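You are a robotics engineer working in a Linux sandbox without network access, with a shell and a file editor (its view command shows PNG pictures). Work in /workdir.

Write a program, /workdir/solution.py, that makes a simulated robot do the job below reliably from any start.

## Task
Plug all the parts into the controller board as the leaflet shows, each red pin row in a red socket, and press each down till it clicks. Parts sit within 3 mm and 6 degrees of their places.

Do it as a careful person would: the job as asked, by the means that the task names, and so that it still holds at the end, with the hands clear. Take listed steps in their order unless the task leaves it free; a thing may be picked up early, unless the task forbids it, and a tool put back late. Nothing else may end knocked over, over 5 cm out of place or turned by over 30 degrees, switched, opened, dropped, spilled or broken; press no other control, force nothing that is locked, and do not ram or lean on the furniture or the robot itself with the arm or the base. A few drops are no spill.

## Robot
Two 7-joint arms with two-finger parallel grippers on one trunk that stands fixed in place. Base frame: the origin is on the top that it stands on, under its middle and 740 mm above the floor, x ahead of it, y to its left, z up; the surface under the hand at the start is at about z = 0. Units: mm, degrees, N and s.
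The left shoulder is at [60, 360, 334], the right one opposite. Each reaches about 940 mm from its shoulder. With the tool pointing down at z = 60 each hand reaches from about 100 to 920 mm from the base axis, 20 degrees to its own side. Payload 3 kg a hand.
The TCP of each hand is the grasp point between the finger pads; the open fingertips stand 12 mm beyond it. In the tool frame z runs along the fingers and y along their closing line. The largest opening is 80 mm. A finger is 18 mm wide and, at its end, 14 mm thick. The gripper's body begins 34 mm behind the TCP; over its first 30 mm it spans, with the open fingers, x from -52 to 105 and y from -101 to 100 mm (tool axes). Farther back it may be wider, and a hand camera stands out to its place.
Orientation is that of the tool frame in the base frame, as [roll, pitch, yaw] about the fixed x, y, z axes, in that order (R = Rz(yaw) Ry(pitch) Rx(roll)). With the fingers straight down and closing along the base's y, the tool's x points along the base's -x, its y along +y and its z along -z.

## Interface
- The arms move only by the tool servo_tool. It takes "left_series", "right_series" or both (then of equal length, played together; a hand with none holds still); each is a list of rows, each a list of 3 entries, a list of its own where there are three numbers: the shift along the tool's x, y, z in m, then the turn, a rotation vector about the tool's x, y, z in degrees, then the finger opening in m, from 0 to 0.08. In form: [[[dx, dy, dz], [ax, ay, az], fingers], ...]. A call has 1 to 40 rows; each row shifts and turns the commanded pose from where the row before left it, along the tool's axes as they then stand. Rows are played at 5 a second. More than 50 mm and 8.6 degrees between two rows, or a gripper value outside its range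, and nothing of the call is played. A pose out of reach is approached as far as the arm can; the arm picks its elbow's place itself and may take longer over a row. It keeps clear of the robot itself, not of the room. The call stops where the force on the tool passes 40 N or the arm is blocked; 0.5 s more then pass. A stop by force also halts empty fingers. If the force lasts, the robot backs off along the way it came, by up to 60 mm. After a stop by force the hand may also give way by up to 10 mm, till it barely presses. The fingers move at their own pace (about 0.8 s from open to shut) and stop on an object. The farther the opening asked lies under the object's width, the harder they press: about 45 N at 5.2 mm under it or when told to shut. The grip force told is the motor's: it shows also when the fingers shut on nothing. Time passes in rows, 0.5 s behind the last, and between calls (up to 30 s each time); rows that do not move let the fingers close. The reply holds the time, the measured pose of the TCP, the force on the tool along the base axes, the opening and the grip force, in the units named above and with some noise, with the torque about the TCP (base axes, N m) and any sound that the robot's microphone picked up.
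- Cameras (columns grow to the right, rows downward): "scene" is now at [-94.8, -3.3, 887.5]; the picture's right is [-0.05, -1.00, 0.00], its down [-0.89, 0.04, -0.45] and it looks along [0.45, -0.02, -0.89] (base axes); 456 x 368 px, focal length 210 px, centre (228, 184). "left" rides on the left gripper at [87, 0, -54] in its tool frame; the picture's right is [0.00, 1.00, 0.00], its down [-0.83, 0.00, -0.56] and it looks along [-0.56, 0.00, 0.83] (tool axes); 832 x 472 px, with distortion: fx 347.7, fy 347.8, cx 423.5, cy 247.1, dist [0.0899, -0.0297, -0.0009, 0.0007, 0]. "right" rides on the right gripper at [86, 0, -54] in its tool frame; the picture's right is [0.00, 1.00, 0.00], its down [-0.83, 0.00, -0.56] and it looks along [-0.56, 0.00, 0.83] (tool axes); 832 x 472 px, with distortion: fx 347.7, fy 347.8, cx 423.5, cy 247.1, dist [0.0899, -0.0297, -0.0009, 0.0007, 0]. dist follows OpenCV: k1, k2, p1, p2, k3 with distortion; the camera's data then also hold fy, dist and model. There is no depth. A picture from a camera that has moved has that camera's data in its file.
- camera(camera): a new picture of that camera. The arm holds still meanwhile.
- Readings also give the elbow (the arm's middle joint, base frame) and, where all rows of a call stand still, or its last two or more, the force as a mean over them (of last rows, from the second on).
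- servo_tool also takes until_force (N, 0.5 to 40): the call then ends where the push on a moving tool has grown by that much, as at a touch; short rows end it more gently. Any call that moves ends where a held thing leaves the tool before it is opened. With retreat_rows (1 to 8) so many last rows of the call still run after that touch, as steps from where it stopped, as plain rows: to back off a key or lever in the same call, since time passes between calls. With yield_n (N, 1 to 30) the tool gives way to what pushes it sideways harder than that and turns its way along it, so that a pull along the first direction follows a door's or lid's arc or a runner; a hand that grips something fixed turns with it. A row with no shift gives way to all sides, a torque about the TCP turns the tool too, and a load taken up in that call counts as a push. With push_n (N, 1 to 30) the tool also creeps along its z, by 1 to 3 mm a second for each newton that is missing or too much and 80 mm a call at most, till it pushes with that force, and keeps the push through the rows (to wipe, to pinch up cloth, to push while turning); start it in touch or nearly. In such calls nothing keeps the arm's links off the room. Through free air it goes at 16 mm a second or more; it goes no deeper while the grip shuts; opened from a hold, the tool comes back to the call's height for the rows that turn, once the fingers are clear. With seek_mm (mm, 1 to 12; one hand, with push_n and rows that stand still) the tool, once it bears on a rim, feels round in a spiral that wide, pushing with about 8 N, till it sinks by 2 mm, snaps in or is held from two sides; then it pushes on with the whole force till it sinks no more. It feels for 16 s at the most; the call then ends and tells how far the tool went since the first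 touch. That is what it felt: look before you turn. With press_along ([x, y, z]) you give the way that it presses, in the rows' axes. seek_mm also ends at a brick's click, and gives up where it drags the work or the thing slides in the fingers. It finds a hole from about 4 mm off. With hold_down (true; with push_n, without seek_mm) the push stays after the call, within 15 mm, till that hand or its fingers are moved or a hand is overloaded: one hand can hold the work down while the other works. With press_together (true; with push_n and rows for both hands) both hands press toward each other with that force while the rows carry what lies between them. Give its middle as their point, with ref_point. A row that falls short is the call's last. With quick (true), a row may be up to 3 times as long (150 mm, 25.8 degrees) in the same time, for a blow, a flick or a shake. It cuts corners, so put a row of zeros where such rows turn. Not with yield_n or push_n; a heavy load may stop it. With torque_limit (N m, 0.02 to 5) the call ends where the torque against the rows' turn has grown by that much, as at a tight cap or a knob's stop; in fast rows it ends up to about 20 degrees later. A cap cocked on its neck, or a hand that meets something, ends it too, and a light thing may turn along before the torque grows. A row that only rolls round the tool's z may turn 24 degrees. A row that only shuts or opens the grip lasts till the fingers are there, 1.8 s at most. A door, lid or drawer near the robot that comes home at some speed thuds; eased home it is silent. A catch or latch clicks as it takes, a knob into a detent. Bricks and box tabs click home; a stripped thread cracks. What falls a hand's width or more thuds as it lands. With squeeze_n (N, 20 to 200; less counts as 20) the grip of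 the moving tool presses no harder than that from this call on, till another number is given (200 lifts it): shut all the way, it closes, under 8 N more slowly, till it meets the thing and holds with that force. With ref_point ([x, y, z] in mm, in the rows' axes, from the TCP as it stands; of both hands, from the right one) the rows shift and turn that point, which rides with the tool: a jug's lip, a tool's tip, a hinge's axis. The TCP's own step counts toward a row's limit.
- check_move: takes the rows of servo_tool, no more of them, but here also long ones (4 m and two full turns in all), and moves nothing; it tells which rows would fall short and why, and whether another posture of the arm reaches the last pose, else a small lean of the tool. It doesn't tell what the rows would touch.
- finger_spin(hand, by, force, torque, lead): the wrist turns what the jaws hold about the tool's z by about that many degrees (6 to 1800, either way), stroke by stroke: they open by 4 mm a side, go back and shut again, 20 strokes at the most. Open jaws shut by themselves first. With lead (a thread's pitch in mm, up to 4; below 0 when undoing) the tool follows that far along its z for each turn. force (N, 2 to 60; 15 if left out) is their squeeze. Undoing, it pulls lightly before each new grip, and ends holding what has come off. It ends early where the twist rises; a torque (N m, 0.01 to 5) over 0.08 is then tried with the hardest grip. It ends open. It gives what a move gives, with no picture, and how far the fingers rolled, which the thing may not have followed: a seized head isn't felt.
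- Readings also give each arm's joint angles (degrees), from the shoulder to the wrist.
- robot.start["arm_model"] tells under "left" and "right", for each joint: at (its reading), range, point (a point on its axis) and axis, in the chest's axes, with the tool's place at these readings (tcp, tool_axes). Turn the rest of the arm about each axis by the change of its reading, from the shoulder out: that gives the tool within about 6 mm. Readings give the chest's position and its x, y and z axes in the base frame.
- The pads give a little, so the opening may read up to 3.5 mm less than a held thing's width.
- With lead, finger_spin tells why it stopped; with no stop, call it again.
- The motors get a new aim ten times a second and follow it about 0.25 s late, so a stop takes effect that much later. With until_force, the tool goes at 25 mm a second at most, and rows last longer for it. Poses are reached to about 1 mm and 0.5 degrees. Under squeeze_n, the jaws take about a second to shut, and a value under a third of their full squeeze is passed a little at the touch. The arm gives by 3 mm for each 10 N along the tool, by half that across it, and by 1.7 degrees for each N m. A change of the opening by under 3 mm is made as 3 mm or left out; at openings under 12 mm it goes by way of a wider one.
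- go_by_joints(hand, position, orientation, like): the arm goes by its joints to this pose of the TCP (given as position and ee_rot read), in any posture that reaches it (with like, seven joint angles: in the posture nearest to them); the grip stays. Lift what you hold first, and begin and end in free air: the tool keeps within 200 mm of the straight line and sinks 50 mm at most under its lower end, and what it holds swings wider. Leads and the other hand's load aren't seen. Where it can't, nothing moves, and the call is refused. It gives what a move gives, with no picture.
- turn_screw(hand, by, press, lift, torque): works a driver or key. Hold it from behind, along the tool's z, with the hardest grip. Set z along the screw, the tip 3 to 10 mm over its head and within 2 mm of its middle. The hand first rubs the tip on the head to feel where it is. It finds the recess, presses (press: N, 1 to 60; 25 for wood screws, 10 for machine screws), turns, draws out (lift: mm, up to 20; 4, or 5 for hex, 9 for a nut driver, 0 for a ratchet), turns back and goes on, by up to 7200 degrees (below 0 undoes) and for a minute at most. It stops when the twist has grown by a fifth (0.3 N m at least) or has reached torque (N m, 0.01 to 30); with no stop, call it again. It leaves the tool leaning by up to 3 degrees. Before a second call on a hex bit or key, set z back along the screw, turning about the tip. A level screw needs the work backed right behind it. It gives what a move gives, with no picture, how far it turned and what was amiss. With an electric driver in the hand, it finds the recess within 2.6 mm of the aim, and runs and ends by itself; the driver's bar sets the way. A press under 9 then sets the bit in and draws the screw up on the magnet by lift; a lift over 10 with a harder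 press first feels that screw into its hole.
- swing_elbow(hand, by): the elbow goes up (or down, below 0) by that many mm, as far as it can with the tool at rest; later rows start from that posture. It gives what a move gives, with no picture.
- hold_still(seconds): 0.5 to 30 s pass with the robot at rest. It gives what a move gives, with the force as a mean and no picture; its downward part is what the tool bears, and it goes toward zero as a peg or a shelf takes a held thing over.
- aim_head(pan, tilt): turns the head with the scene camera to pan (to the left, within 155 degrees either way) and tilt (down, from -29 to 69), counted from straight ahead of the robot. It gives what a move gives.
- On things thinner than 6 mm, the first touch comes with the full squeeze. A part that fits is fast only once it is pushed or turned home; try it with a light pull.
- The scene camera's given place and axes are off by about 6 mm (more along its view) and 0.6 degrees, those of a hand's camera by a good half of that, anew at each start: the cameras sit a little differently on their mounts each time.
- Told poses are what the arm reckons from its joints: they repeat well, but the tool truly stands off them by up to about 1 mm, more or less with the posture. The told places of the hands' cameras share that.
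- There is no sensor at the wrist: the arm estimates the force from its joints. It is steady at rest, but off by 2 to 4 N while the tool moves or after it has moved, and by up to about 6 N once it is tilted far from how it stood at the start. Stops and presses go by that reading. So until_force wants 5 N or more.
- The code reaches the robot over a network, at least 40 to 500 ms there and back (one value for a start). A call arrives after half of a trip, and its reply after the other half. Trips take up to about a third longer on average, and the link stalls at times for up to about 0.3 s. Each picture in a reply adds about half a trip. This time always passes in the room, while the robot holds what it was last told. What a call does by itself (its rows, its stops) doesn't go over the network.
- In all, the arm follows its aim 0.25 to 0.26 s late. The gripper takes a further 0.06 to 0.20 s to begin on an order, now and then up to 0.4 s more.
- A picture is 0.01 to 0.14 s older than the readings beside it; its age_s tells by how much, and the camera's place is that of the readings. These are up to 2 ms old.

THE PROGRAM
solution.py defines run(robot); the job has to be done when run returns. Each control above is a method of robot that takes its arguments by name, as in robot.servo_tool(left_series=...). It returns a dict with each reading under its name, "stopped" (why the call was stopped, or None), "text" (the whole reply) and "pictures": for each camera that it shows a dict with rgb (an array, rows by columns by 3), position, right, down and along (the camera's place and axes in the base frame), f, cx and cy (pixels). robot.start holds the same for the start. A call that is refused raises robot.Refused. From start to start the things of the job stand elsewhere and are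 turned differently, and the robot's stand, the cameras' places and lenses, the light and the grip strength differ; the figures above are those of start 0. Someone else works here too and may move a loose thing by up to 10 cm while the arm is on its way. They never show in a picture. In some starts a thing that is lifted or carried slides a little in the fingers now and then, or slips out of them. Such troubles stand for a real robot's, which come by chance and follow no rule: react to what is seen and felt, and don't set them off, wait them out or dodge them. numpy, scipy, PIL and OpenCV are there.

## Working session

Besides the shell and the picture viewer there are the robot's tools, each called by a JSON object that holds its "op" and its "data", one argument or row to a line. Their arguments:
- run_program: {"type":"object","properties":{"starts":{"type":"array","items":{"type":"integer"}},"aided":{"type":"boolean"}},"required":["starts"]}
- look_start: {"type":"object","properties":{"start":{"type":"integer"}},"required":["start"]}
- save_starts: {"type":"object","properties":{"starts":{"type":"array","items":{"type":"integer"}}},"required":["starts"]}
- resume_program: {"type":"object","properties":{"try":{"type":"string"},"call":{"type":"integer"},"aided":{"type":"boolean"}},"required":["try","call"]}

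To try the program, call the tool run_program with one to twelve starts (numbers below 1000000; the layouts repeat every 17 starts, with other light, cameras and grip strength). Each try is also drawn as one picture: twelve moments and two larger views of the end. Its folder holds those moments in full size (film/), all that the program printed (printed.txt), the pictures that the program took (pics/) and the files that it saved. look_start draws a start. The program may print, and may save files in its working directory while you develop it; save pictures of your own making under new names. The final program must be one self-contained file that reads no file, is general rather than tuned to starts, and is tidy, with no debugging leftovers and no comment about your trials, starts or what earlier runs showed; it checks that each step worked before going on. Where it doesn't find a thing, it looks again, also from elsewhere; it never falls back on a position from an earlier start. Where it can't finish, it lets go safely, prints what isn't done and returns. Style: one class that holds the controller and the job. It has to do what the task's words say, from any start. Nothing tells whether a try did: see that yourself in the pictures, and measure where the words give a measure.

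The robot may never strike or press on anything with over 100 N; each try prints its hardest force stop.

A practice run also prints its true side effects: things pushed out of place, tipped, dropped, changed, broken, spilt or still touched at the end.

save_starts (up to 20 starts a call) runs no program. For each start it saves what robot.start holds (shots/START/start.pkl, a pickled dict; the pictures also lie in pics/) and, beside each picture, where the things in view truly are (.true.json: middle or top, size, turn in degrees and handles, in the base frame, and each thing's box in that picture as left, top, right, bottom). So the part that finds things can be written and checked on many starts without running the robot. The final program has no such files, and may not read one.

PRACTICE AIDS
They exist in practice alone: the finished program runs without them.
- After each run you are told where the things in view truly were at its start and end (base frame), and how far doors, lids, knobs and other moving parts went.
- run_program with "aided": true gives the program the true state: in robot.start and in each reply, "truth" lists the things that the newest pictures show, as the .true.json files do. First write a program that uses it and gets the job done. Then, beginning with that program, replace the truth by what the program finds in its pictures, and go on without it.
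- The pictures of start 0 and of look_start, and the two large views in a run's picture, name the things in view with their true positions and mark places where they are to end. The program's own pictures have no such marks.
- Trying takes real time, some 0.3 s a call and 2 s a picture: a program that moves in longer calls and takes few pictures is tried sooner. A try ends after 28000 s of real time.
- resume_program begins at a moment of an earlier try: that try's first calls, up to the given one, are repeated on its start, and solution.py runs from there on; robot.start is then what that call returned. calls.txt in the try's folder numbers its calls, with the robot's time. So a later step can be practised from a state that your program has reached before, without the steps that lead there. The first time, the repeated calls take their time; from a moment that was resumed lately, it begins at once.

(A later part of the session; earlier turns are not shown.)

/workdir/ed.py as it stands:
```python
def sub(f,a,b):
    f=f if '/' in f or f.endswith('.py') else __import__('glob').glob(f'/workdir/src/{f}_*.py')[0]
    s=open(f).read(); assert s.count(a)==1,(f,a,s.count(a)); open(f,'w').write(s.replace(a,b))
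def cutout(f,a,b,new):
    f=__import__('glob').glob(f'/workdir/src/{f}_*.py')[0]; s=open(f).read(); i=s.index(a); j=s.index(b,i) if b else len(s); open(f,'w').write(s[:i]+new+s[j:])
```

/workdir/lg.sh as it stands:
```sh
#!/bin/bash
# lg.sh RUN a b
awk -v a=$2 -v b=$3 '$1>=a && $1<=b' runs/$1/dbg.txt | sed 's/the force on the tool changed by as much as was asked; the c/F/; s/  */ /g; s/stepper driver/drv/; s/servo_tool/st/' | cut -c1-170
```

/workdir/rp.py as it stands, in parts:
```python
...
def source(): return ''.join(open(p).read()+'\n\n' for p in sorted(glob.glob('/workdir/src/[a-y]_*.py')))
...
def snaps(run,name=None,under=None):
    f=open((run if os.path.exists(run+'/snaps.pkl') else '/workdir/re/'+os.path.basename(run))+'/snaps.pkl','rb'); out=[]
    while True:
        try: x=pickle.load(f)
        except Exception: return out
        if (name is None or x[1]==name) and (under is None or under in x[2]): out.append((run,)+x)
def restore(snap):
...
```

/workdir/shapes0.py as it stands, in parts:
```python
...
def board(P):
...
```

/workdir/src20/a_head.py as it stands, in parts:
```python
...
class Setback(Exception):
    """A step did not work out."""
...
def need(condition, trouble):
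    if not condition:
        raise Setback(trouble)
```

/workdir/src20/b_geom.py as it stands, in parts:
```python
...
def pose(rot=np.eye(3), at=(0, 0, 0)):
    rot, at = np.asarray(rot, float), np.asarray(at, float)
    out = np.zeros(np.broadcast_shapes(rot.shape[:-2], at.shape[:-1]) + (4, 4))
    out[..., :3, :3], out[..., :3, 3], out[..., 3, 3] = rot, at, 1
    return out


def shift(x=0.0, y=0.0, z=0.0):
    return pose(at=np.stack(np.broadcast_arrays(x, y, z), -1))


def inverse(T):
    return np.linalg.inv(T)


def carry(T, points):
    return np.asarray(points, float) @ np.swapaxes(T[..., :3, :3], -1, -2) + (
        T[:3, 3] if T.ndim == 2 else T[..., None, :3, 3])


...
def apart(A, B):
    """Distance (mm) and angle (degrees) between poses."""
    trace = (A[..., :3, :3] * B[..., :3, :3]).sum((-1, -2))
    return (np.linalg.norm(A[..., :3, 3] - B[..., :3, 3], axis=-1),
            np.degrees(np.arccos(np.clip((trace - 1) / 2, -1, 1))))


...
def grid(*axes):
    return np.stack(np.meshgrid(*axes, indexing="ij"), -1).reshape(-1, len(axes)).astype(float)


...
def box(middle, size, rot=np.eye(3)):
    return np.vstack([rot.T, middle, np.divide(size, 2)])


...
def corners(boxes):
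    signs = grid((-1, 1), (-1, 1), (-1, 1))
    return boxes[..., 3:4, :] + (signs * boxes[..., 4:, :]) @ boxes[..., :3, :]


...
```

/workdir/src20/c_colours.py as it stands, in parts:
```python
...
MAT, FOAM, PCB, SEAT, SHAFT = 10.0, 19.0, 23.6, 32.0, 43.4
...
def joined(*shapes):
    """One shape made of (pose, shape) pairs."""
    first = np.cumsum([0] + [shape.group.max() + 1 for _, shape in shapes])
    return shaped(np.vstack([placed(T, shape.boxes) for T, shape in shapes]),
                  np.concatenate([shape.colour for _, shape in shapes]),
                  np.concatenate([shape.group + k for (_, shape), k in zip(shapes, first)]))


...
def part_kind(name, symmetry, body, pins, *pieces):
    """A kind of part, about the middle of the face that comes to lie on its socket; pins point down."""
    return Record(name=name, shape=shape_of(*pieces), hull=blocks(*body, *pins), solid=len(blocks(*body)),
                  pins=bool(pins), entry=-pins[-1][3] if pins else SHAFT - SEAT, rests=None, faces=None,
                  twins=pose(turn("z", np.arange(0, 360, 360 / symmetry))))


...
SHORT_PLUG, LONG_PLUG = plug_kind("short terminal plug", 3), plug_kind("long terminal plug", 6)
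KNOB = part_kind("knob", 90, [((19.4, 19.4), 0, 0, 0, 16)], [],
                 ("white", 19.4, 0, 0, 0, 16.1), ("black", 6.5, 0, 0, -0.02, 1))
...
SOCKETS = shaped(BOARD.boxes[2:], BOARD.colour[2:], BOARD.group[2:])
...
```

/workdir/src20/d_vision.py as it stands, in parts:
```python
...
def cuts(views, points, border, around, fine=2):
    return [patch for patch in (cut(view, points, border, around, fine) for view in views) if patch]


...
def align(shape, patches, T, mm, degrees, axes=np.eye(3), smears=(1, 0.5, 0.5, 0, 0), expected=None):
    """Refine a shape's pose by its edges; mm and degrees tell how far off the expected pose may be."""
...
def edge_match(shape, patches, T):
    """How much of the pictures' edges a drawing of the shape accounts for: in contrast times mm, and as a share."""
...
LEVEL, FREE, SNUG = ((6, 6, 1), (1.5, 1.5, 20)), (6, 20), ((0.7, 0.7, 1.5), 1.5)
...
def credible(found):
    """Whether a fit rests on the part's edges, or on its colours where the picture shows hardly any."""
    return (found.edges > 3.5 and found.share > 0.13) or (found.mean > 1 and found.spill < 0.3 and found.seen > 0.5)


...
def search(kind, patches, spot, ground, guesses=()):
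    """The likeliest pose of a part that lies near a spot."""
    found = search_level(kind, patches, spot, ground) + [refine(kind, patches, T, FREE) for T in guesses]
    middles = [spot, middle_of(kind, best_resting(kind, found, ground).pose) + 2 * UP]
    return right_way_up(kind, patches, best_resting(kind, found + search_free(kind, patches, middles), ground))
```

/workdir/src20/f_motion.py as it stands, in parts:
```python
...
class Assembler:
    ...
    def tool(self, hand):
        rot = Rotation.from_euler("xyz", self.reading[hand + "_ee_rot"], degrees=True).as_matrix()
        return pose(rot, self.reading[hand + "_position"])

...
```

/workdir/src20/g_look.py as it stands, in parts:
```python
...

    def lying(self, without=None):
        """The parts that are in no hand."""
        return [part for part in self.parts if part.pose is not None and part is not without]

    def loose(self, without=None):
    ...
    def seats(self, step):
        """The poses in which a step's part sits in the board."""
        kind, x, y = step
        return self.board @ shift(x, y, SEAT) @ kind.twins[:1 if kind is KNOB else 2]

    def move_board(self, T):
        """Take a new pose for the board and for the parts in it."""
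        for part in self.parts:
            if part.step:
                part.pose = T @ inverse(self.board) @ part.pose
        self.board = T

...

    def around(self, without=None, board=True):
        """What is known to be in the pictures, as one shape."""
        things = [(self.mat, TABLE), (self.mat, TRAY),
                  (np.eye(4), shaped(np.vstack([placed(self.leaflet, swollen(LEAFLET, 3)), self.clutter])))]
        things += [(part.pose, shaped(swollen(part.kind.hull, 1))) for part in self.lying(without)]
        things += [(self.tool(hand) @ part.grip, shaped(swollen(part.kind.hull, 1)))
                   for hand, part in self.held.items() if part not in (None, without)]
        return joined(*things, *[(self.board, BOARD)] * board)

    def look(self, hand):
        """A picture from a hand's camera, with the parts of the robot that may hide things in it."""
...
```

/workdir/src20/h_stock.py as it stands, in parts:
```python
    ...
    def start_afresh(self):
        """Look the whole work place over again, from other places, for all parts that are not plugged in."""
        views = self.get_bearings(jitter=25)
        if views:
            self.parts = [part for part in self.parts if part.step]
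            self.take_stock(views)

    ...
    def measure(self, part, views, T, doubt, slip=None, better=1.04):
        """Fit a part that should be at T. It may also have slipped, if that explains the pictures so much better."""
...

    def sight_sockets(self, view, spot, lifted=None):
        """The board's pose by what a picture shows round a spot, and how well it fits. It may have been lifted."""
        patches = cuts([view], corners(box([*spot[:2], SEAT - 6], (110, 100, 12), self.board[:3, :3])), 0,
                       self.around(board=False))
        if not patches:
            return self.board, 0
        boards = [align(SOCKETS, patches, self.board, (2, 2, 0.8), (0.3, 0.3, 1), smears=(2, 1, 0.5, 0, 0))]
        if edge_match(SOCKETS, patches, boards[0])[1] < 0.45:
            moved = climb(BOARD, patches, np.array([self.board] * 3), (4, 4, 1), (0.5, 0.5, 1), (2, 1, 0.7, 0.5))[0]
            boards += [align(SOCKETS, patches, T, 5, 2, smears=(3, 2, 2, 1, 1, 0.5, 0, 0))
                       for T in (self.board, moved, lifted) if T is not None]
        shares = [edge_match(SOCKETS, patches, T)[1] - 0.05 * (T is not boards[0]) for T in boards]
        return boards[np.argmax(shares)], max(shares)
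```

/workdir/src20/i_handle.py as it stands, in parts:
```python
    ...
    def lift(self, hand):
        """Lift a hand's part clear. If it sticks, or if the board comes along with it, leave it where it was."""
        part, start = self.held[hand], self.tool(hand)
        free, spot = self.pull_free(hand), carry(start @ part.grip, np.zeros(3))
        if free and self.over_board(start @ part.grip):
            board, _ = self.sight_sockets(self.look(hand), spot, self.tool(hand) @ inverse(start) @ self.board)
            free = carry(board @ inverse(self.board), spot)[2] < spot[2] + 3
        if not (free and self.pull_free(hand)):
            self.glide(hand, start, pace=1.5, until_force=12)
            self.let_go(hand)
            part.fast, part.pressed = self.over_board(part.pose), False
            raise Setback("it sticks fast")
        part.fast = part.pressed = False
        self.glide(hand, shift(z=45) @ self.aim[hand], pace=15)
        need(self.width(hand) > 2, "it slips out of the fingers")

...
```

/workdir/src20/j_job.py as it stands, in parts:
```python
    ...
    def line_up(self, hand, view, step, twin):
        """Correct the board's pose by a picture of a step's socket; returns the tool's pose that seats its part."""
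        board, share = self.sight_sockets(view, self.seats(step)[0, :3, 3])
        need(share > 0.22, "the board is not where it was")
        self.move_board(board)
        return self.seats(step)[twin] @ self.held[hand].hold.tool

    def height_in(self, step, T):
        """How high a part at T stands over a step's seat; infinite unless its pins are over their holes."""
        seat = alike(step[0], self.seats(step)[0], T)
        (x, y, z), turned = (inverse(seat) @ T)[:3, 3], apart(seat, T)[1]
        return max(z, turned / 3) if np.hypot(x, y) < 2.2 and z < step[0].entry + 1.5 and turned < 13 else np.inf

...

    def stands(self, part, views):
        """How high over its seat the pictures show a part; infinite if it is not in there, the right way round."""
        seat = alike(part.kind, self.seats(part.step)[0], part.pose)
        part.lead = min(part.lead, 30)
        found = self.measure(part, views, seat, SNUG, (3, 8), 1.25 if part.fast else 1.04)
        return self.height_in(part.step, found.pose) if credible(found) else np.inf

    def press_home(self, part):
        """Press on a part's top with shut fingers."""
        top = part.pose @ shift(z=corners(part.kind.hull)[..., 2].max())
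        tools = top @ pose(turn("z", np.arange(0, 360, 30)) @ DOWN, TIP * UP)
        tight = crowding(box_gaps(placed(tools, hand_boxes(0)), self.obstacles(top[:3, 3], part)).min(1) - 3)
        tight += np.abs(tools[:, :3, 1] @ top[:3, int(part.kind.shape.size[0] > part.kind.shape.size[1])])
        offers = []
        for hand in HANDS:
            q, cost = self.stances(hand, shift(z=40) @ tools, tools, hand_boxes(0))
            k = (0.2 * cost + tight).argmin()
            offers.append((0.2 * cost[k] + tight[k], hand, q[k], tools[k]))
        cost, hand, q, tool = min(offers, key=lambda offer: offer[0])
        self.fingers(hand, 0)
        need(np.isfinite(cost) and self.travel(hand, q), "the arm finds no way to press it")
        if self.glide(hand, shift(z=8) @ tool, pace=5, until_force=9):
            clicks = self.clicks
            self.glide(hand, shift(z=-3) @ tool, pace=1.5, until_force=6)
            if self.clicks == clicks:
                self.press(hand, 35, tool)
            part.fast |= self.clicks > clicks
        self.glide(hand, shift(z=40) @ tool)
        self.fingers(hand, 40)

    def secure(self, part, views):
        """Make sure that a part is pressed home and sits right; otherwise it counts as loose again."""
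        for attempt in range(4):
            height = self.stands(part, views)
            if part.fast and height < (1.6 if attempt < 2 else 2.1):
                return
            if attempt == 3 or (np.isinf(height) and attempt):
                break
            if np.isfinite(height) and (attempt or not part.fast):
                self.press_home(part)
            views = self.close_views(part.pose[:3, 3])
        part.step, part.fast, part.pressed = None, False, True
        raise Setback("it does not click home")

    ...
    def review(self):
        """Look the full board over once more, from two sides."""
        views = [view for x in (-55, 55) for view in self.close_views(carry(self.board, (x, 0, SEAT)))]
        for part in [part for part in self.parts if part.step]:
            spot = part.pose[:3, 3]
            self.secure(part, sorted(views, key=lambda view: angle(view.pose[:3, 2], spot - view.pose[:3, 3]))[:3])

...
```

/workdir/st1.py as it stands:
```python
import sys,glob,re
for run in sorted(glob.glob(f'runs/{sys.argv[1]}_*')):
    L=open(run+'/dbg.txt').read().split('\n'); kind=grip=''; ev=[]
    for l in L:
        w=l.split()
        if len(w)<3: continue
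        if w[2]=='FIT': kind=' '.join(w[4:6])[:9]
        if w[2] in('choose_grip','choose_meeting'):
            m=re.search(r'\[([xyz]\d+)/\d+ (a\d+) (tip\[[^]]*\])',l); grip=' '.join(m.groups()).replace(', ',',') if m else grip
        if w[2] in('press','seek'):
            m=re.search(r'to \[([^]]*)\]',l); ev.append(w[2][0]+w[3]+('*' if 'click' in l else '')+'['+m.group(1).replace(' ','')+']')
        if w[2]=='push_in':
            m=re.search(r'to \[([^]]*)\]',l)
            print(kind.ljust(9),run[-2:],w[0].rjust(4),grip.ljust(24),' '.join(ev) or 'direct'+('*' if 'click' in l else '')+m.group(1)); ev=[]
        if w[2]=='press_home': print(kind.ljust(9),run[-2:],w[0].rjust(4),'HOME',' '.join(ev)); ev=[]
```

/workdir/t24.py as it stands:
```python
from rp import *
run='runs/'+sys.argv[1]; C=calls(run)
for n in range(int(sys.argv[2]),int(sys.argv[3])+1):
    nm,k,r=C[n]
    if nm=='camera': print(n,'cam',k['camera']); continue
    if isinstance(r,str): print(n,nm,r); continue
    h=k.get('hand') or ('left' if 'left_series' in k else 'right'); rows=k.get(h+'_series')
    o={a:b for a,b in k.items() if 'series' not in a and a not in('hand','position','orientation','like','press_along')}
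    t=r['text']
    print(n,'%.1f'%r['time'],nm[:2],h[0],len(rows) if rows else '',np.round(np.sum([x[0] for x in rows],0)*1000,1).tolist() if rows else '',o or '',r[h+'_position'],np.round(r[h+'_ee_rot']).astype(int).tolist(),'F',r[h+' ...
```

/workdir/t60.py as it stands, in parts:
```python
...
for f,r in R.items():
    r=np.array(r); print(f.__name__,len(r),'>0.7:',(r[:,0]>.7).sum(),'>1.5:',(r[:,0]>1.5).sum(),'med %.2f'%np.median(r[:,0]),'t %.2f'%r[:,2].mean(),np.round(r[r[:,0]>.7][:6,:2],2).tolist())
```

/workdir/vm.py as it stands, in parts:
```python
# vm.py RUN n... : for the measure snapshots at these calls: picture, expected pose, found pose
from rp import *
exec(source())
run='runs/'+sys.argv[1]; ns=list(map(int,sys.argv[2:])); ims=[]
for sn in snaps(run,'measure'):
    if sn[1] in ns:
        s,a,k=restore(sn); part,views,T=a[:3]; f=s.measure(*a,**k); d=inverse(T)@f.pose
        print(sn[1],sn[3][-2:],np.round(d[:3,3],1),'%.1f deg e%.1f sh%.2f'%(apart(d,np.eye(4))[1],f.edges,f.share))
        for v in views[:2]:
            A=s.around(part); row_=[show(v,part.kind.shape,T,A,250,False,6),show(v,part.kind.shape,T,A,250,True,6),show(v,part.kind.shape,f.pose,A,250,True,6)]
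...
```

```bash
cd /workdir; export OMP_NUM_THREADS=1 OPENBLAS_NUM_THREADS=1; cat ed.py; cat > /tmp/e.py <<'EOF'
import sys; sys.path.insert(0,'/workdir')
from ed import *
sub('g','''    def lying(self, without=None):
        """The parts that are in no hand."""
        return [part for part in self.parts if part.pose is not None and part is not without]
''','''    def lying(self, *without):
        """The parts that are in no hand."""
        return [part for part in self.parts if part.pose is not None and part not in without]

    def plugged(self):
        return [part for part in self.parts if part.step]
''')
sub('g','''        for part in self.parts:
            if part.step:
                part.pose = T @ inverse(self.board) @ part.pose
''','''        for part in self.plugged():
            part.pose = T @ inverse(self.board) @ part.pose
''')
sub('g','def around(self, without=None, board=True):','def around(self, *without, board=True):')
sub('g','for part in self.lying(without)]\n        things +=','for part in self.lying(*without)]\n        things +=')
sub('g','if part not in (None, without)]','if part not in (None, *without)]')
sub('h','self.parts = [part for part in self.parts if part.step]','self.parts = self.plugged()')
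sub('j','for part in [part for part in self.parts if part.step]:','for part in self.plugged():')
s=open('src/h_stock.py').read(); i=s.index('    def sight_sockets')
s=s[:i]+'''    def board_patches(self, view, spot, *without):
        window = box([*spot[:2], SEAT - 6], (110, 100, 12), self.board[:3, :3])
        patches = cuts([view], corners(window), 0, self.around(*without, board=False))
        need(patches, "the board is out of sight")
        return patches

    def track_board(self, view, spot, reach, rises=(0,)):
        """The pose of the board with all that is in it, if it may have slid so far and risen by such heights."""
        patches, slides = self.board_patches(view, spot, *self.plugged()), np.arange(-reach, reach + 1, 1.5)
        shape = joined((np.eye(4), SOCKETS), *[(inverse(self.board) @ part.pose, part.kind.shape)
                                               for part in self.plugged()])
        match, found = lambda T: edge_match(shape, patches, T)[0], []
        for rise in rises:
            T = max(pose(np.eye(3), grid(slides, slides, [rise])) @ self.board, key=match)
            doubt = (5, 3) if rise else ((4, 4, 0.1), (0.05, 0.05, 1))
            found.append(align(shape, patches, T, *doubt, smears=(3, 3, 2, 2, 1, 1, 0.5)))
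        return max(found, key=match)

    def sight_sockets(self, view, spot):
        """Correct the board's pose by the sockets round a spot; the worse they fit, the wider the search."""
        before = self.board
        for reach, rises, enough in ((0, (), 0.55), (3, (0,), 0.25), (6, (-5, 0, 5), 0.25)):
            if reach:
                self.move_board(self.track_board(view, spot, reach, rises))
            patches = self.board_patches(view, spot)
            T = align(SOCKETS, patches, self.board, (2, 2, 0.8), (0.3, 0.3, 1), smears=(2, 1, 0.5, 0, 0))
            moved = np.linalg.norm(carry(T @ inverse(self.board), spot) - spot)
            if edge_match(SOCKETS, patches, T)[1] > enough and (reach or moved < 0.8):
                return self.move_board(T)
            self.move_board(before)
        raise Setback("the board is not where it was")
'''
open('src/h_stock.py','w').write(s)
sub('j','''        board, share = self.sight_sockets(view, self.seats(step)[0, :3, 3])
        need(share > 0.22, "the board is not where it was")
        self.move_board(board)
''','''        self.sight_sockets(view, self.seats(step)[0, :3, 3])
''')
sub('i','''            board, _ = self.sight_sockets(self.look(hand), spot, self.tool(hand) @ inverse(start) @ self.board)
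''','''            board = self.track_board(self.look(hand), spot, 3, (0, self.tool(hand)[2, 3] - start[2, 3]))
''')
EOF
python3 /tmp/e.py; cat > t61.py <<'EOF'
# lifted test on recorded pulls
from rp import *
import time
exec(source())
for run in sorted(sum([glob.glob('runs/'+a) for a in sys.argv[1:]],[])):
    for x in snaps(run,'sight_sockets'):
        s,a,k=restore(x); v,spot=a[:2]
        if len(a)<3: continue
        t=time.process_time(); rise=(a[2]-s.board)[2,3]; B=s.track_board(v,spot,3,(0,rise))
        print(run[-2:],x[1],x[3][-3:],[p.kind.name for p in s.held.values() if p],'rise %.1f'%rise,np.round(carry(B@inverse(s.board),spot)-spot,1),'%.1f deg'%apart(B,s.board)[1],'%.1fs'%(time.process_time()-t))
EOF
(python3 t61.py '018*' > /tmp/o1.txt 2>&1 &  python3 t61.py '020*' > /tmp/o2.txt 2>&1; wait); cat /tmp/o1.txt /tmp/o2.txt | cut -c1-150; grep -h PULLTEST runs/018*/dbg.txt | cut -c1-60
```

```text
def sub(f,a,b):
    f=f if '/' in f or f.endswith('.py') else __import__('glob').glob(f'/workdir/src/{f}_*.py')[0]
    s=open(f).read(); assert s.count(a)==1,(f,a,s.count(a)); open(f,'w').write(s.replace(a,b))
def cutout(f,a,b,new):
    f=__import__('glob').glob(f'/workdir/src/{f}_*.py')[0]; s=open(f).read(); i=s.index(a); j=s.index(b,i) if b else len(s); open(f,'w').write(s[:i]+new+s[j:])
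53 208 ['fit', 'pick_up', 'lift'] ['stepper driver'] rise 6.7 [-0.4 -0.  -0.1] 0.2 deg 4.9s
53 454 ['fit', 'pick_up', 'lift'] ['card reader'] rise 7.6 [ 0.   0.1 -0. ] 0.2 deg 8.2s
53 616 ['fit', 'pick_up', 'lift'] ['display'] rise 6.9 [ 2.9 -1.7  0.1] 0.1 deg 4.6s
53 860 ['fit', 'plug_in', 'lift'] ['blue fuse'] rise 6.1 [-0.1  0.8  6.2] 1.6 deg 5.3s
54 275 ['fit', 'pick_up', 'lift'] ['stepper driver'] rise 6.8 [-0.5 -0.3  0. ] 0.1 deg 4.9s
54 379 ['fit', 'pick_up', 'lift'] ['stepper driver'] rise 6.5 [-0.   0.5  0. ] 0.0 deg 5.7s
54 578 ['fit', 'pick_up', 'lift'] ['card reader'] rise 6.8 [-0.2 -0.3 -0.2] 0.1 deg 4.1s
54 743 ['fit', 'pick_up', 'lift'] ['display'] rise 5.7 [0.  0.3 0. ] 0.4 deg 4.6s
54 771 ['fit', 'pick_up', 'lift'] ['display'] rise 7.6 [0.  0.3 0. ] 0.3 deg 4.4s
54 922 ['fit', 'plug_in', 'lift'] ['relay'] rise 7.0 [-0.4 -0.3 -0.2] 0.2 deg 3.8s
54 1005 ['fit', 'pick_up', 'lift'] ['relay'] rise 6.7 [ 0.4  0.  -0. ] 0.1 deg 4.1s
54 1091 ['fit', 'plug_in', 'lift'] ['blue fuse'] rise 5.8 [-0.6 -0.3  5.8] 2.4 deg 5.0s
55 373 ['fit', 'pick_up', 'lift'] ['stepper driver'] rise 6.2 [0.2 0.  0.1] 0.1 deg 5.1s
55 542 ['fit', 'pick_up', 'lift'] ['card reader'] rise 7.5 [-0.4 -0.1  0.2] 0.0 deg 5.6s
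55 626 ['fit', 'pick_up', 'lift'] ['card reader'] rise 6.3 [-0.1 -0.6  0.1] 0.0 deg 5.1s
55 811 ['fit', 'pick_up', 'lift'] ['display'] rise 7.0 [-0.5 -0.2  0.1] 0.3 deg 4.6s
55 884 ['fit', 'pick_up', 'lift'] ['display'] rise 6.7 [-0.2 -0.1  0.3] 0.2 deg 5.5s
55 1046 ['fit', 'plug_in', 'lift'] ['blue fuse'] rise 6.0 [-0.   0.7  6.1] 1.6 deg 4.5s
56 241 ['fit', 'pick_up', 'lift'] ['stepper driver'] rise 6.5 [ 0.3 -0.   0.1] 0.0 deg 4.5s
56 477 ['fit', 'pick_up', 'lift'] ['card reader'] rise 6.4 [-0.1 -0.3 -0.1] 0.5 deg 6.1s
56 673 ['fit', 'pick_up', 'lift'] ['display'] rise 6.6 [-0.4 -0.5 -0.1] 0.2 deg 4.2s
56 987 ['fit', 'plug_in', 'lift'] ['blue fuse'] rise 5.3 [-0.1  1.   5.3] 1.7 deg 4.6s
56 1008 ['fit', 'pick_up', 'lift'] ['blue fuse'] rise 5.8 [-0.   1.1  5.4] 2.0 deg 4.5s
57 245 ['fit', 'pick_up', 'lift'] ['stepper driver'] rise 7.4 [-0.2 -0.1 -0. ] 0.0 deg 3.7s
57 628 ['fit', 'pick_up', 'lift'] ['card reader'] rise 6.8 [-0.6 -1.2  0. ] 0.5 deg 5.3s
57 798 ['fit', 'pick_up', 'lift'] ['display'] rise 7.1 [-0.2 -0.3  0.1] 0.4 deg 4.0s
57 999 ['fit', 'plug_in', 'lift'] ['blue fuse'] rise 4.6 [-0.2  0.7  5.2] 1.9 deg 4.7s
58 252 ['fit', 'pick_up', 'lift'] ['stepper driver'] rise 6.8 [-0.5  0.9  0.2] 0.1 deg 3.1s
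58 914 ['fit', 'pick_up', 'lift'] ['card reader'] rise 6.8 [0.2 0.2 0.2] 0.2 deg 7.0s
58 953 ['fit', 'pick_up', 'lift'] ['card reader'] rise 6.9 [-0.1 -0.2  0.2] 0.2 deg 4.9s
58 1041 ['fit', 'pick_up', 'lift'] ['processor'] rise 7.6 [-0.2 -0.4 -0.1] 0.1 deg 4.9s
59 449 ['fit', 'pick_up', 'lift'] ['stepper driver'] rise 7.0 [ 0.1  0.9 -0.3] 0.2 deg 5.3s
59 566 ['fit', 'pick_up', 'lift'] ['card reader'] rise 6.6 [-0.2 -0.3  0.1] 0.2 deg 5.2s
59 638 ['fit', 'plug_in', 'lift'] ['card reader'] rise 7.8 [-0.3  0.2 -0. ] 0.1 deg 4.9s
59 859 ['fit', 'pick_up', 'lift'] ['display'] rise 6.5 [-0.5 -0.6  0. ] 0.2 deg 3.7s
59 1063 ['fit', 'plug_in', 'lift'] ['blue fuse'] rise 4.5 [-0.9 -1.1  3.9] 1.6 deg 4.0s
60 240 ['fit', 'pick_up', 'lift'] ['stepper driver'] rise 7.8 [-0.4  0.1  0.7] 0.1 deg 3.8s
60 416 ['fit', 'pick_up', 'lift'] ['card reader'] rise 6.7 [-0.2  0.4 -0. ] 0.0 deg 5.1s
60 447 ['fit', 'plug_in', 'lift'] ['card reader'] rise 7.1 [-0.2 -0.2  0. ] 0.1 deg 3.9s
60 602 ['fit', 'pick_up', 'lift'] ['display'] rise 7.5 [ 0.  -0.1  0.1] 0.2 deg 3.7s
60 857 ['fit', 'plug_in', 'lift'] ['blue fuse'] rise 5.7 [0.1 0.6 5.1] 1.3 deg 4.0s
60 881 ['fit', 'pick_up', 'lift'] ['blue fuse'] rise 5.7 [0.1 0.7 5.3] 2.4 deg 3.9s
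63 277 ['fit', 'plug_in', 'lift'] ['stepper driver'] rise 7.0 [ 0.1  0.1 -0.1] 0.1 deg 3.8s
63 313 ['fit', 'pick_up', 'lift'] ['stepper driver'] rise 7.1 [-0.2  0.3  0.2] 0.1 deg 3.6s
65 450 ['fit', 'pick_up', 'lift'] ['card reader'] rise 5.8 [-0.  -0.7 -0.2] 0.2 deg 4.5s
65 970 ['fit', 'pick_up', 'lift'] ['short terminal plug'] rise 6.4 [ 0.3  0.4 -0.3] 0.3 deg 9.6s
68 506 ['fit', 'pick_up', 'lift'] ['display'] rise 5.9 [2.2 2.6 6.6] 3.5 deg 5.5s
 857 1409.6 PULLTEST
1088 2038.0 PULLTEST
1043 2011.8 PULLTEST
 984 1829.8 PULLTEST
 996 1596.3 PULLTEST
1060 1766.0 PULLTEST
 854 1368.2 PULLTEST
```

```bash
cd /workdir; python3 - <<'EOF'
import glob,re,numpy as np,collections
D=collections.defaultdict(list)
for f in glob.glob('runs/0[12][780]_start*/dbg.txt'):
    if 'start68' in f: continue
    for l in open(f):
        m=re.search(r' FIT (\d+)',l)
        if m: st=int(m[1])
        m=re.search(r' board (\[.*\]) sh([-\d.]+)',l)
        if m: D[st].append((float(m[2]),np.linalg.norm(eval(m[1]))))
for k in sorted(D):
    a=np.array(D[k]); print(k,len(a),np.round(np.percentile(a[:,0],[0,5,25,50]),2),'second stage %.2f'%np.mean((a[:,0]<.55)|(a[:,1]>.8)),'%.2f'%np.mean((a[:,0]<.5)|(a[:,1]>.8)),'max move %.1f'%a[:,1].max())
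EOF
```

```text
0 30 [0.49 0.51 0.53 0.6 ] second stage 0.33 0.03 max move 0.8
1 33 [0.49 0.53 0.56 0.6 ] second stage 0.30 0.24 max move 1.8
2 38 [0.46 0.5  0.55 0.61] second stage 0.29 0.13 max move 1.1
3 38 [0.48 0.5  0.56 0.62] second stage 0.32 0.21 max move 1.0
4 50 [0.34 0.41 0.47 0.54] second stage 0.64 0.44 max move 1.3
5 31 [0.39 0.45 0.56 0.6 ] second stage 0.42 0.39 max move 1.2
6 35 [0.38 0.41 0.46 0.5 ] second stage 0.69 0.37 max move 1.3
7 42 [0.35 0.43 0.48 0.57] second stage 0.52 0.43 max move 1.5
8 28 [0.37 0.4  0.44 0.52] second stage 0.79 0.57 max move 1.2
9 22 [0.33 0.38 0.48 0.52] second stage 0.64 0.50 max move 1.4
10 22 [0.29 0.32 0.41 0.45] second stage 0.95 0.86 max move 2.0
11 18 [0.36 0.37 0.41 0.48] second stage 0.94 0.67 max move 1.3
12 18 [0.32 0.35 0.39 0.42] second stage 0.94 0.89 max move 1.7
13 16 [0.43 0.47 0.54 0.56] second stage 0.56 0.44 max move 1.8
```

```bash
cd /workdir; export OMP_NUM_THREADS=1 OPENBLAS_NUM_THREADS=1; cat > /tmp/e.py <<'EOF'
import sys; sys.path.insert(0,'/workdir')
from ed import *
cutout('h','    def sight_sockets',None,'''    def sight_sockets(self, view, spot):
        """Correct the board's pose by the bare sockets round a spot; the worse they fit, the wider the search."""
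        before, found = self.board, []
        for reach, rises, enough in ((0, (), 0.55), (3, (0,), 0.24), (6, (-5, 0, 5), 0.22)):
            self.move_board(self.track_board(view, spot, reach, rises) if reach else before)
            patches = self.board_patches(view, spot)
            T = align(SOCKETS, patches, self.board, (2, 2, 0.8), (0.3, 0.3, 1), smears=(2, 1, 0.5, 0, 0))
            found.append((edge_match(SOCKETS, patches, T)[1], T))
            share, T = max(found, key=lambda one: one[0])
            if share > enough:
                return self.move_board(T)
            self.move_board(before)
        raise Setback("the board is not where it was")
''')
EOF
python3 /tmp/e.py; cat > t62.py <<'EOF'
# recovery of a slid board
from rp import *
import time
exec(source())
rng=np.random.default_rng(2); r=[]
for S in sys.argv[1:]:
    for x in list(snaps('runs/'+S,'sight_sockets'))[1::3] if '68' not in S else snaps('runs/'+S,'sight_sockets'):
        s,a,k=restore(x); v,spot=a[:2]
        if len(a)>2: continue
        if '68' in S:
            if x[1]<500 or x[1]>700: continue
            t=time.process_time()
            try: s.sight_sockets(v,spot); print(x[1],np.round(s.board[:3,3],1),np.round(s.board[:3,2],3),np.round(edge_match(SOCKETS,s.board_patches(v,spot),s.board),2),round(time.process_time()-t))
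            except Setback as e: print(x[1],e)
            continue
        s.sight_sockets(v,spot); T0=s.board; s.move_board(shift(*rng.uniform(-3,3,2),0)@T0); t=time.process_time()
        try: s.sight_sockets(v,spot)
        except Setback: pass
        r.append((np.linalg.norm(carry(s.board@inverse(T0),spot)-spot),time.process_time()-t))
r=np.array(r); print(len(r),'>0.7:',(r[:,0]>.7).sum(),'>1.5:',(r[:,0]>1.5).sum(),'med %.2f'%np.median(r[:,0]),'t %.2f'%r[:,1].mean(),np.round(r[r[:,0]>.7][:6,:2],2).tolist())
EOF
(python3 t62.py 020_start61 020_start62 020_start63 020_start64 > /tmp/o1.txt 2>&1 &  python3 t62.py 020_start65 020_start66 020_start67 020_start68 > /tmp/o2.txt 2>&1; wait); cat /tmp/o1.txt /tmp/o2.txt
```

```text
38 >0.7: 0 >1.5: 0 med 0.06 t 2.57 []
513 [328.3  41.8   0.8] [-0.01   0.006  1.   ] [34.27  0.38] 3
545 [328.2  41.9   0.6] [-0.01   0.005  1.   ] [32.75  0.38] 3
655 [327.1  41.8   3.2] [ 0.021 -0.001  1.   ] [20.5   0.26] 18
658 [325.2  38.8   2.1] [0.039 0.009 0.999] [16.65  0.34] 25
27 >0.7: 0 >1.5: 0 med 0.09 t 2.39 []
```

```bash
cd /workdir; export OMP_NUM_THREADS=1 OPENBLAS_NUM_THREADS=1; cat > /tmp/e.py <<'EOF'
import sys; sys.path.insert(0,'/workdir')
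from ed import *
sub('h','''            if share > enough:
''','''            if share > enough and np.linalg.norm(carry(T @ inverse(before), spot) - spot) < 1 + 1.1 * reach ** 1.0 + 9 * (reach > 3):
''')
EOF
python3 /tmp/e.py; python3 t62.py 020_start68 2>&1 | head -5
```

```text
513 [328.9  42.6   7.4] [ 0.015 -0.011  1.   ] [55.27  0.51] 15
545 [328.7  42.6   7.1] [ 0.014 -0.012  1.   ] [54.99  0.52] 15
655 [327.1  41.8   3.2] [ 0.021 -0.001  1.   ] [20.5   0.26] 17
658 [325.2  38.8   2.1] [0.039 0.009 0.999] [16.65  0.34] 23
Traceback (most recent call last):
```

```bash
cd /workdir; export OMP_NUM_THREADS=1 OPENBLAS_NUM_THREADS=1; cat > /tmp/e.py <<'EOF'
import sys; sys.path.insert(0,'/workdir')
from ed import *
sub('h','< 1 + 1.1 * reach ** 1.0 + 9 * (reach > 3):','< far:')
sub('h','for reach, rises, enough in ((0, (), 0.55), (3, (0,), 0.24), (6, (-5, 0, 5), 0.22)):','for reach, rises, enough, far in ((0, (), 0.55, 1), (3, (0,), 0.24, 4.5), (6, (-5, 0, 5), 0.22, 15)):')
cutout('j','    def stands(','    def press_home','''    def stands(self, part, views):
        """How high over its seat the pictures show a part; infinite if it is not in there, the right way round."""
        part.lead = min(part.lead, 30)
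        for board_has_slid in (False, True):
            if board_has_slid:
                self.move_board(self.track_board(views[0], part.pose[:3, 3], 3))
            found = self.measure(part, views, part.pose, SNUG, (3, 8), 1.25 if part.fast else 1.04)
            if credible(found) and np.isfinite(self.height_in(part.step, found.pose)):
                return self.height_in(part.step, found.pose)
        return np.inf

''')
sub('j','if attempt == 3 or (np.isinf(height) and attempt):','if attempt == 3 or (np.isinf(height) and attempt and not part.fast):')
sub('i','''            free = carry(board @ inverse(self.board), spot)[2] < spot[2] + 3
''','''            free = carry(board @ inverse(self.board), spot)[2] < spot[2] + 3
            self.move_board(board if free else self.board)
''')
sub('c','part_kind("knob", 90,','part_kind("knob", 360,')
EOF
python3 /tmp/e.py; grep -n "part.pose\b.*=\|part.step, part.pose\|\.step =" src/*.py | cut -c1-170; cat > t63.py <<'EOF'
from rp import *
exec(source())
for a_ in sys.argv[1:]:
    S,n=a_.split(':')
    for x in snaps('runs/'+S,'stands'):
        if x[1]==int(n):
            s,a,k=restore(x); B=s.board; print(S,n,a[0].kind.name,s.stands(*a),np.round((s.board-B)[:3,3],1))
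EOF
python3 t63.py 020_start68:480 020_start68:487 020_start65:379 020_start65:385
```

```text
src/g_look.py:29:            part.pose = T @ inverse(self.board) @ part.pose
src/h_stock.py:119:        part.pose, part.lead = grounded(kind, alike(kind, found.pose, part.pose), self.ground()), found.lead
src/h_stock.py:123:                part.pose = standing.pose if 1.25 * standing.edges > found.edges else part.pose
src/i_handle.py:65:        part.grip, part.hold, part.pose = shift(*short) @ inverse(grip.tool), grip, None
src/i_handle.py:110:        part.pose, part.lead = found.pose, found.lead
src/i_handle.py:202:        part.pose = self.tool(hand) @ part.grip
src/j_job.py:73:                part.step, part.pose = step, self.seats(step)[twin]
src/j_job.py:92:        top = part.pose @ shift(z=corners(part.kind.hull)[..., 2].max())
src/j_job.py:148:                part.step, part.pose = place, alike(part.kind, self.seats(place)[0], part.pose)
020_start68 480 display 0.44948337847356346 [ 1.8  2.1 -0.1]
020_start68 487 display 0.2503621852103315 [ 1.7  1.9 -0.1]
020_start65 379 card reader inf [ 0.1 -0.3 -0.3]
020_start65 385 card reader inf [ 0.3 -0.2 -0.2]
```

```bash
cd /workdir; ./lg.sh 020_start63 270 320 | cut -c1-130; echo; ./lg.sh 020_start67 176 192 | cut -c1-130; echo; grep -h -B7 "fit SETBACK it has to be laid" runs/020_start6[1-7]/dbg.txt | grep -E "inspect|choose_grip" | sed 's/  */ /g' | cut -c1-130
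```

```text
 270 443.5 side_view left -> [view] (0.5)
 270 443.5 measure 2 d [0.0, 0.1, 0.1] 0.3 deg e19.8 sh0.48 m-0.5 sp0.2 seen0.95 lead1261
 270 443.5 board [0.1, -0.2, -0.5] sh0.69
 273 447.4 board [-0.1, 0.1, 0.0] sh0.59
 274 449.5 ! st F 
 274 449.5 push_in False from [-0.5, 0.1, 45.9] to [0.7, 0.3, 7.2] F [-1.0, -0.5, 0.1]
 277 451.8 board? [0.1, 0.0, -0.1] sh0.59
 286 464.9 side_view left -> [view] (0.5)
 286 464.9 measure 2 d [-0.2, 0.0, -0.1] 0.5 deg e20.6 sh0.54 m-0.5 sp0.2 seen0.95 lead1499
 286 464.9 board [0.0, 0.2, -0.2] sh0.68
 287 468.9 ! st the held thing left the tool; the commanded pose is now the 
 287 468.9 push_in SETBACK it slips out of the fingers
 287 468.9 plug_in SETBACK it slips out of the fingers
 287 468.9 fit SETBACK it slips out of the fingers
 295 478.7 take_stock [view view] -> None (9.2)
 295 478.7 forget drv [377.3, 15.2, 99.7] -> None (9.4)
 295 478.7 FIT 3 drv
 302 498.1 inspect drv <[375.5, 15.3, 37.4] z[-0.54, -0.01, 0.84] y-90> lead228 True (2)
 302 498.1 choose_grip drv right [x9/19 a7 tip[0, 0, 10] sk0 c0.7] (2)
 306 505.3 measure 1 d [-0.1, -0.1, 0.1] 0.6 deg e22.7 sh0.54 m0.6 sp0.1 seen1.01 lead536
 309 510.2 reach None dz 0.0
 310 511.4 grasp right w 7.9 32.1 F [2.8, -2.3, -1.8] short [-0.6, -0.2, 0.0]
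 313 513.8 board? [-0.1, 0.3, 0.7] sh0.60
 317 518.8 measure 1 d [0.0, -0.0, 0.1] 0.4 deg e39.6 sh0.66 m0.9 sp0.3 seen1.00 lead676
 320 522.6 measure 1 d [0.3, -0.0, 0.0] 0.4 deg e28.2 sh0.58 m1.2 sp0.2 seen1.01 lead751
 320 522.6 board [-0.4, 0.2, 0.8] sh0.62

 182 346.6 measure 2 d [1.8, 2.7, -1.4] 3.3 deg e30.6 sh0.46 m-0.4 sp0.3 seen0.97 lead1443
 182 346.6 measure 1 d [1.0, 0.2, 0.3] 0.0 deg e13.1 sh0.36 m0.1 sp0.4 seen1.01 lead1689
 185 353.1 reach dz 0.0
 188 358.3 grasp SETBACK the fingers do not get hold of it
 188 358.3 hand_over SETBACK the fingers do not get hold of it
 188 358.3 fit SETBACK the fingers do not get hold of it

 737 1171.9 inspect short terminal plug <[109.4, -235.7, 6.7] z[0.76, -0.65, -0.0] y-131> lead0 True (2)
 737 1171.9 choose_grip short terminal plug left [z20/35 a90 tip[-5, 2, 3] sk12 c3.5] (6)
 662 1214.7 inspect red fuse <[387.1, -199.1, 12.5] z[0.96, 0.26, 0.06] y-167> lead0 True (2)
 662 1214.7 choose_grip red fuse left [z19/29 a90 tip[-2, -4, 3] sk2 c2.8] (13)
 394 619.8 inspect processor <[154.4, 282.5, 9.4] z[0.97, -0.26, 0.01] y-105> lead501 True (3)
 394 619.8 choose_grip processor right [z13/34 a90 tip[12, 4, 1] sk22 c5.0] (13)
 652 1120.8 inspect blue fuse <[383.2, -304.5, 12.5] z[0.89, 0.46, 0.05] y-153> lead0 True (2)
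 652 1120.8 choose_grip blue fuse left [z19/38 a90 tip[-2, -7, 3] sk18 c4.5] (13)
 536 862.2 inspect blue fuse <[410.9, -103.8, 12.6] z[0.88, 0.48, 0.06] y-142> lead0 True (2)
 536 862.2 choose_grip blue fuse right [z19/33 a90 tip[-1, -8, 3] sk15 c4.7] (12)
 571 1060.1 inspect blue fuse <[485.5, -169.4, 2.3] z[-0.23, -0.97, 0.05] y-104> lead0 True (2)
 571 1060.1 choose_grip blue fuse left [z19/32 a90 tip[2, 2, 3] sk3 c2.6] (20)
```

```bash
cd /workdir; export OMP_NUM_THREADS=1; ./lg.sh 020_start63 232 270 | cut -c1-130; python3 t24.py 020_start63 271 275 | cut -c1-150; echo; ./lg.sh 020_start67 150 182 | cut -c1-130;  python3 t24.py 020_start67 183 188 | cut -c1-150; python3 st1.py 020 | tail -n 16 | cut -c1-200
```

```text
 232 385.7 measure 1 d [0.0, 0.4, 0.2] 1.1 deg e24.1 sh0.58 m0.5 sp0.1 seen1.01 lead205
 232 385.7 stands drv [view] -> 0.38 (0.4)
 232 385.7 FIT 3 drv
 240 397.0 inspect drv <[411.2, 240.1, 19.2] z[0.01, 0.0, 1.0] y-91> lead337 True (2)
 240 397.0 choose_grip drv left [y12/22 a0 tip[1, 0, 9] sk0 c0.8] (1)
 244 402.9 measure 1 d [-0.5, -0.0, -0.0] 1.0 deg e25.1 sh0.51 m0.8 sp0.0 seen0.98 lead737
 247 407.9 reach None dz 0.0
 248 409.0 grasp left w 10.9 32.2 F [1.2, 0.0, 1.2] short [-0.4, -0.2, 0.9]
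 249 410.4 ! st F 
 252 414.6 ! st F 
 259 423.0 measure 1 d [0.1, -1.2, -2.5] 7.1 deg e33.5 sh0.56 m0.8 sp0.3 seen0.96 lead1089
 263 431.2 side_view left -> [view] (0.5)
 263 431.2 measure 2 d [0.0, 0.6, -0.1] 3.3 deg e28.5 sh0.54 m0.7 sp0.3 seen0.91 lead992
 266 435.6 measure 1 d [-0.0, 1.6, 1.6] 2.3 deg e25.9 sh0.50 m0.1 sp0.2 seen1.00 lead1348
 270 443.5 side_view left -> [view] (0.5)
 270 443.5 measure 2 d [0.0, 0.1, 0.1] 0.3 deg e19.8 sh0.48 m-0.5 sp0.2 seen0.95 lead1261
 270 443.5 board [0.1, -0.2, -0.5] sh0.69
271 446.6 se l 8 [2.1, -0.1, 34.6] {'until_force': 9} [376.8, 14.4, 64.9] [180, 4, 90] F [0.1, 0.4, 0.5] w 10.9  
272 447.4 se l 1 [0, 0, 0]  [376.7, 14.5, 65.1] [180, 4, 90] F [0.2, 0.4, 0.5] w 10.9  
273 cam left
274 449.5 se l 9 [1.0, -0.2, 11.9] {'until_force': 6} [376.9, 14.2, 61.4] [180, 4, 90] F [-1.0, -0.5, 0.1] w 10.9 stopped in row 5 (left hand): the fo
275 451.1 se l 5 [-0.5, 0.1, -7.0] {'until_force': 10} [376.7, 14.4, 68.6] [180, 4, 90] F [-0.1, -0.4, -1.2] w 10.9  

 152 292.0 measure 1 d [0.1, -0.1, 0.7] 0.5 deg e21.6 sh0.49 m0.3 sp0.1 seen1.01 lead253
 152 292.0 stands drv [view] -> 0.71 (0.3)
 152 292.0 FIT 2 drv
 159 301.1 inspect drv <[464.1, 198.4, 14.9] z[-1.0, -0.04, -0.01] y-176> lead291 True (2)
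 159 301.1 choose_grip drv right [y20/30 a88 tip[-1, 0, -4] sk0 c0.9] (6)
 165 318.8 measure 1 d [0.6, -0.8, -0.1] 0.2 deg e26.3 sh0.66 m1.6 sp0.1 seen0.98 lead761
 168 324.8 reach None dz 0.0
 169 326.0 grasp right w 19.5 39.1 F [0.1, -0.9, 0.9] short [0.3, 0.6, 0.3]
 174 332.2 measure 1 d [-0.5, -0.1, 0.1] 1.4 deg e45.6 sh0.63 m0.7 sp0.3 seen1.14 lead1203
 174 332.2 choose_meeting right [x9/19 a0 tip[0, 2, 12] sk1 c0.8] (3)
 182 346.6 measure 2 d [1.8, 2.7, -1.4] 3.3 deg e30.6 sh0.46 m-0.4 sp0.3 seen0.97 lead1443
 182 346.6 measure 1 d [1.0, 0.2, 0.3] 0.0 deg e13.1 sh0.36 m0.1 sp0.4 seen1.01 lead1689
183 349.1 se l 1 [-1.2, 5.6, 0.2]  [425.7, -127.9, 191.5] [-141, -20, -170] F [3.6, 0.8, 0.8] w 19.8  
184 351.6 se l 9 [-0.0, 0.0, 44.3] {'until_force': 9} [419.0, -157.9, 159.2] [-141, -20, -170] F [3.6, 1.4, -0.3] w 19.8  
185 353.1 se l 3 [0.0, 0.0, 4.0] {'until_force': 6} [418.6, -159.8, 156.3] [-141, -20, -170] F [3.4, 1.1, 2.0] w 19.8  
186 354.3 se l 1 [0, 0, 0]  [418.5, -159.8, 156.4] [-141, -20, -170] F [3.2, 2.5, 2.1] w 0.0  
187 355.5 se l 1 [0, 0, 0]  [418.5, -159.8, 156.3] [-141, -20, -170] F [3.3, 2.4, 1.9] w 19.0  
188 358.3 se l 10 [-0.1, 0.0, -45.6] {'until_force': 15} [425.5, -129.1, 189.5] [-141, -20, -170] F [3.1, 0.1, 1.5] w 19.0  
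stepper d 62  229 x9 a0 tip[0,1,12]        p15[-0.2,0.5,2.8] p35*[-0.5,0.2,0.6]
stepper d 62  300 x9 a5 tip[0,1,10]        p15[0.8,0.5,2.9] p35*[0.6,0.4,-0.9]
card read 62  391 x26 a0 tip[0,8,2]        p15[0.0,0.4,5.5] s1.5*[0.4,-0.3,-1.1]
processor 62  437 y18 a0 tip[0,0,1]        p15[-0.6,0.4,5.4] s1.5*[0.1,-0.0,-0.4]
display   62  490 x65 a0 tip[0,2,8]        p15[0.4,0.1,3.1] p35*[-0.1,0.1,-0.5]
relay     62  585 y26 a0 tip[0,0,13]       p15[-0.2,0.1,4.5] p35*[-0.3,-0.2,0.2]
blue fuse 62  652 x4 a5 tip[0,2,9]         p15[0.3,0.2,3.0] p35*[0.9,0.3,-0.7]
red fuse  62  744 y18 a6 tip[-4,0,9]       p15[-0.5,0.2,3.8] p35*[-0.3,0.0,0.0]
short ter 62  810 x15 a1 tip[0,0,9]        p15[0.4,0.3,5.4] s1.5[0.4,0.4,3.3] p35*[0.6,0.3,-0.1]
short ter 62  879 y13 a5 tip[-1,0,10]      p15[-0.1,0.6,6.6] s1.5[-0.1,0.1,4.2] p35*[-0.2,-0.1,0.9]
long term 62  921 y13 a1 tip[0,0,6]        p15[0.3,0.1,6.6] s1.5[0.5,0.3,4.2] p35*[0.6,0.4,0.6]
knob      62  966 y19 a6 tip[1,0,6]        p15*[0.1,0.1,0.2]
stepper d 63  102 x9 a3 tip[0,2,13]        p15[-0.2,-0.1,2.5] p35*[-0.5,0.2,-1.0]
stepper d 63  176 x9 a4 tip[0,-3,12]       p15[-0.3,0.3,5.2] s1.5[-0.0,0.3,1.8] p35*[0.0,-0.1,-0.8]
stepper d 63  228 x9 a1 tip[0,-1,9]        p15[-0.4,0.5,3.0] p35*[-0.6,0.5,-0.4]
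stepper d 63  274 y12 a0 tip[1,0,9]        direct0.7, 0.3, 7.2Traceback (most recent call last):
  File "/workdir/st1.py", line 14, in <module>
    print(kind.ljust(9),run[-2:],w[0].rjust(4),grip.ljust(24),' '.join(ev) or 'direct'+('*' if 'click' in l else '')+m.group(1)); ev=[]
                                                                                                                     ^^^^^^^
AttributeError: 'NoneType' object has no attribute 'group'
```

```bash
cd /workdir; export OMP_NUM_THREADS=1; git status 2>/dev/null | head -1; cp -r src /tmp/src_new; python3 vm.py 020_start63 259 266 270 286; cp /tmp/a.png /tmp/b.png; python3 vm.py 020_start67 174 182; python3 - <<'EOF'
import cv2,numpy as np
a=cv2.imread('/tmp/b.png'); b=cv2.imread('/tmp/a.png'); w=max(a.shape[1],b.shape[1]); f=lambda x:np.pad(x,((0,0),(0,w-x.shape[1]),(0,0))); cv2.imwrite('/tmp/a.png',np.vstack([f(a),f(b)]))
EOF
```

```text
259 ['fit', 'examine'] [ 1.1  0.1 -2.5] 7.1 deg e33.5 sh0.56
266 ['plug_in', 'examine'] [-1.6 -0.   1.6] 2.3 deg e25.9 sh0.50
270 ['plug_in', 'examine'] [-0.1  0.   0.1] 0.3 deg e19.8 sh0.48
286 ['plug_in', 'examine'] [-0.  -0.2 -0.1] 0.5 deg e20.6 sh0.54
174 ['fit', 'examine'] [ 0.1 -0.1  0.5] 1.4 deg e45.6 sh0.63
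182 ['hand_over', 'examine'] [-2.2  2.5  1.1] 3.3 deg e30.6 sh0.46
182 ['fit', 'hand_over'] [0.4 0.9 0.5] 0.0 deg e13.1 sh0.36
```

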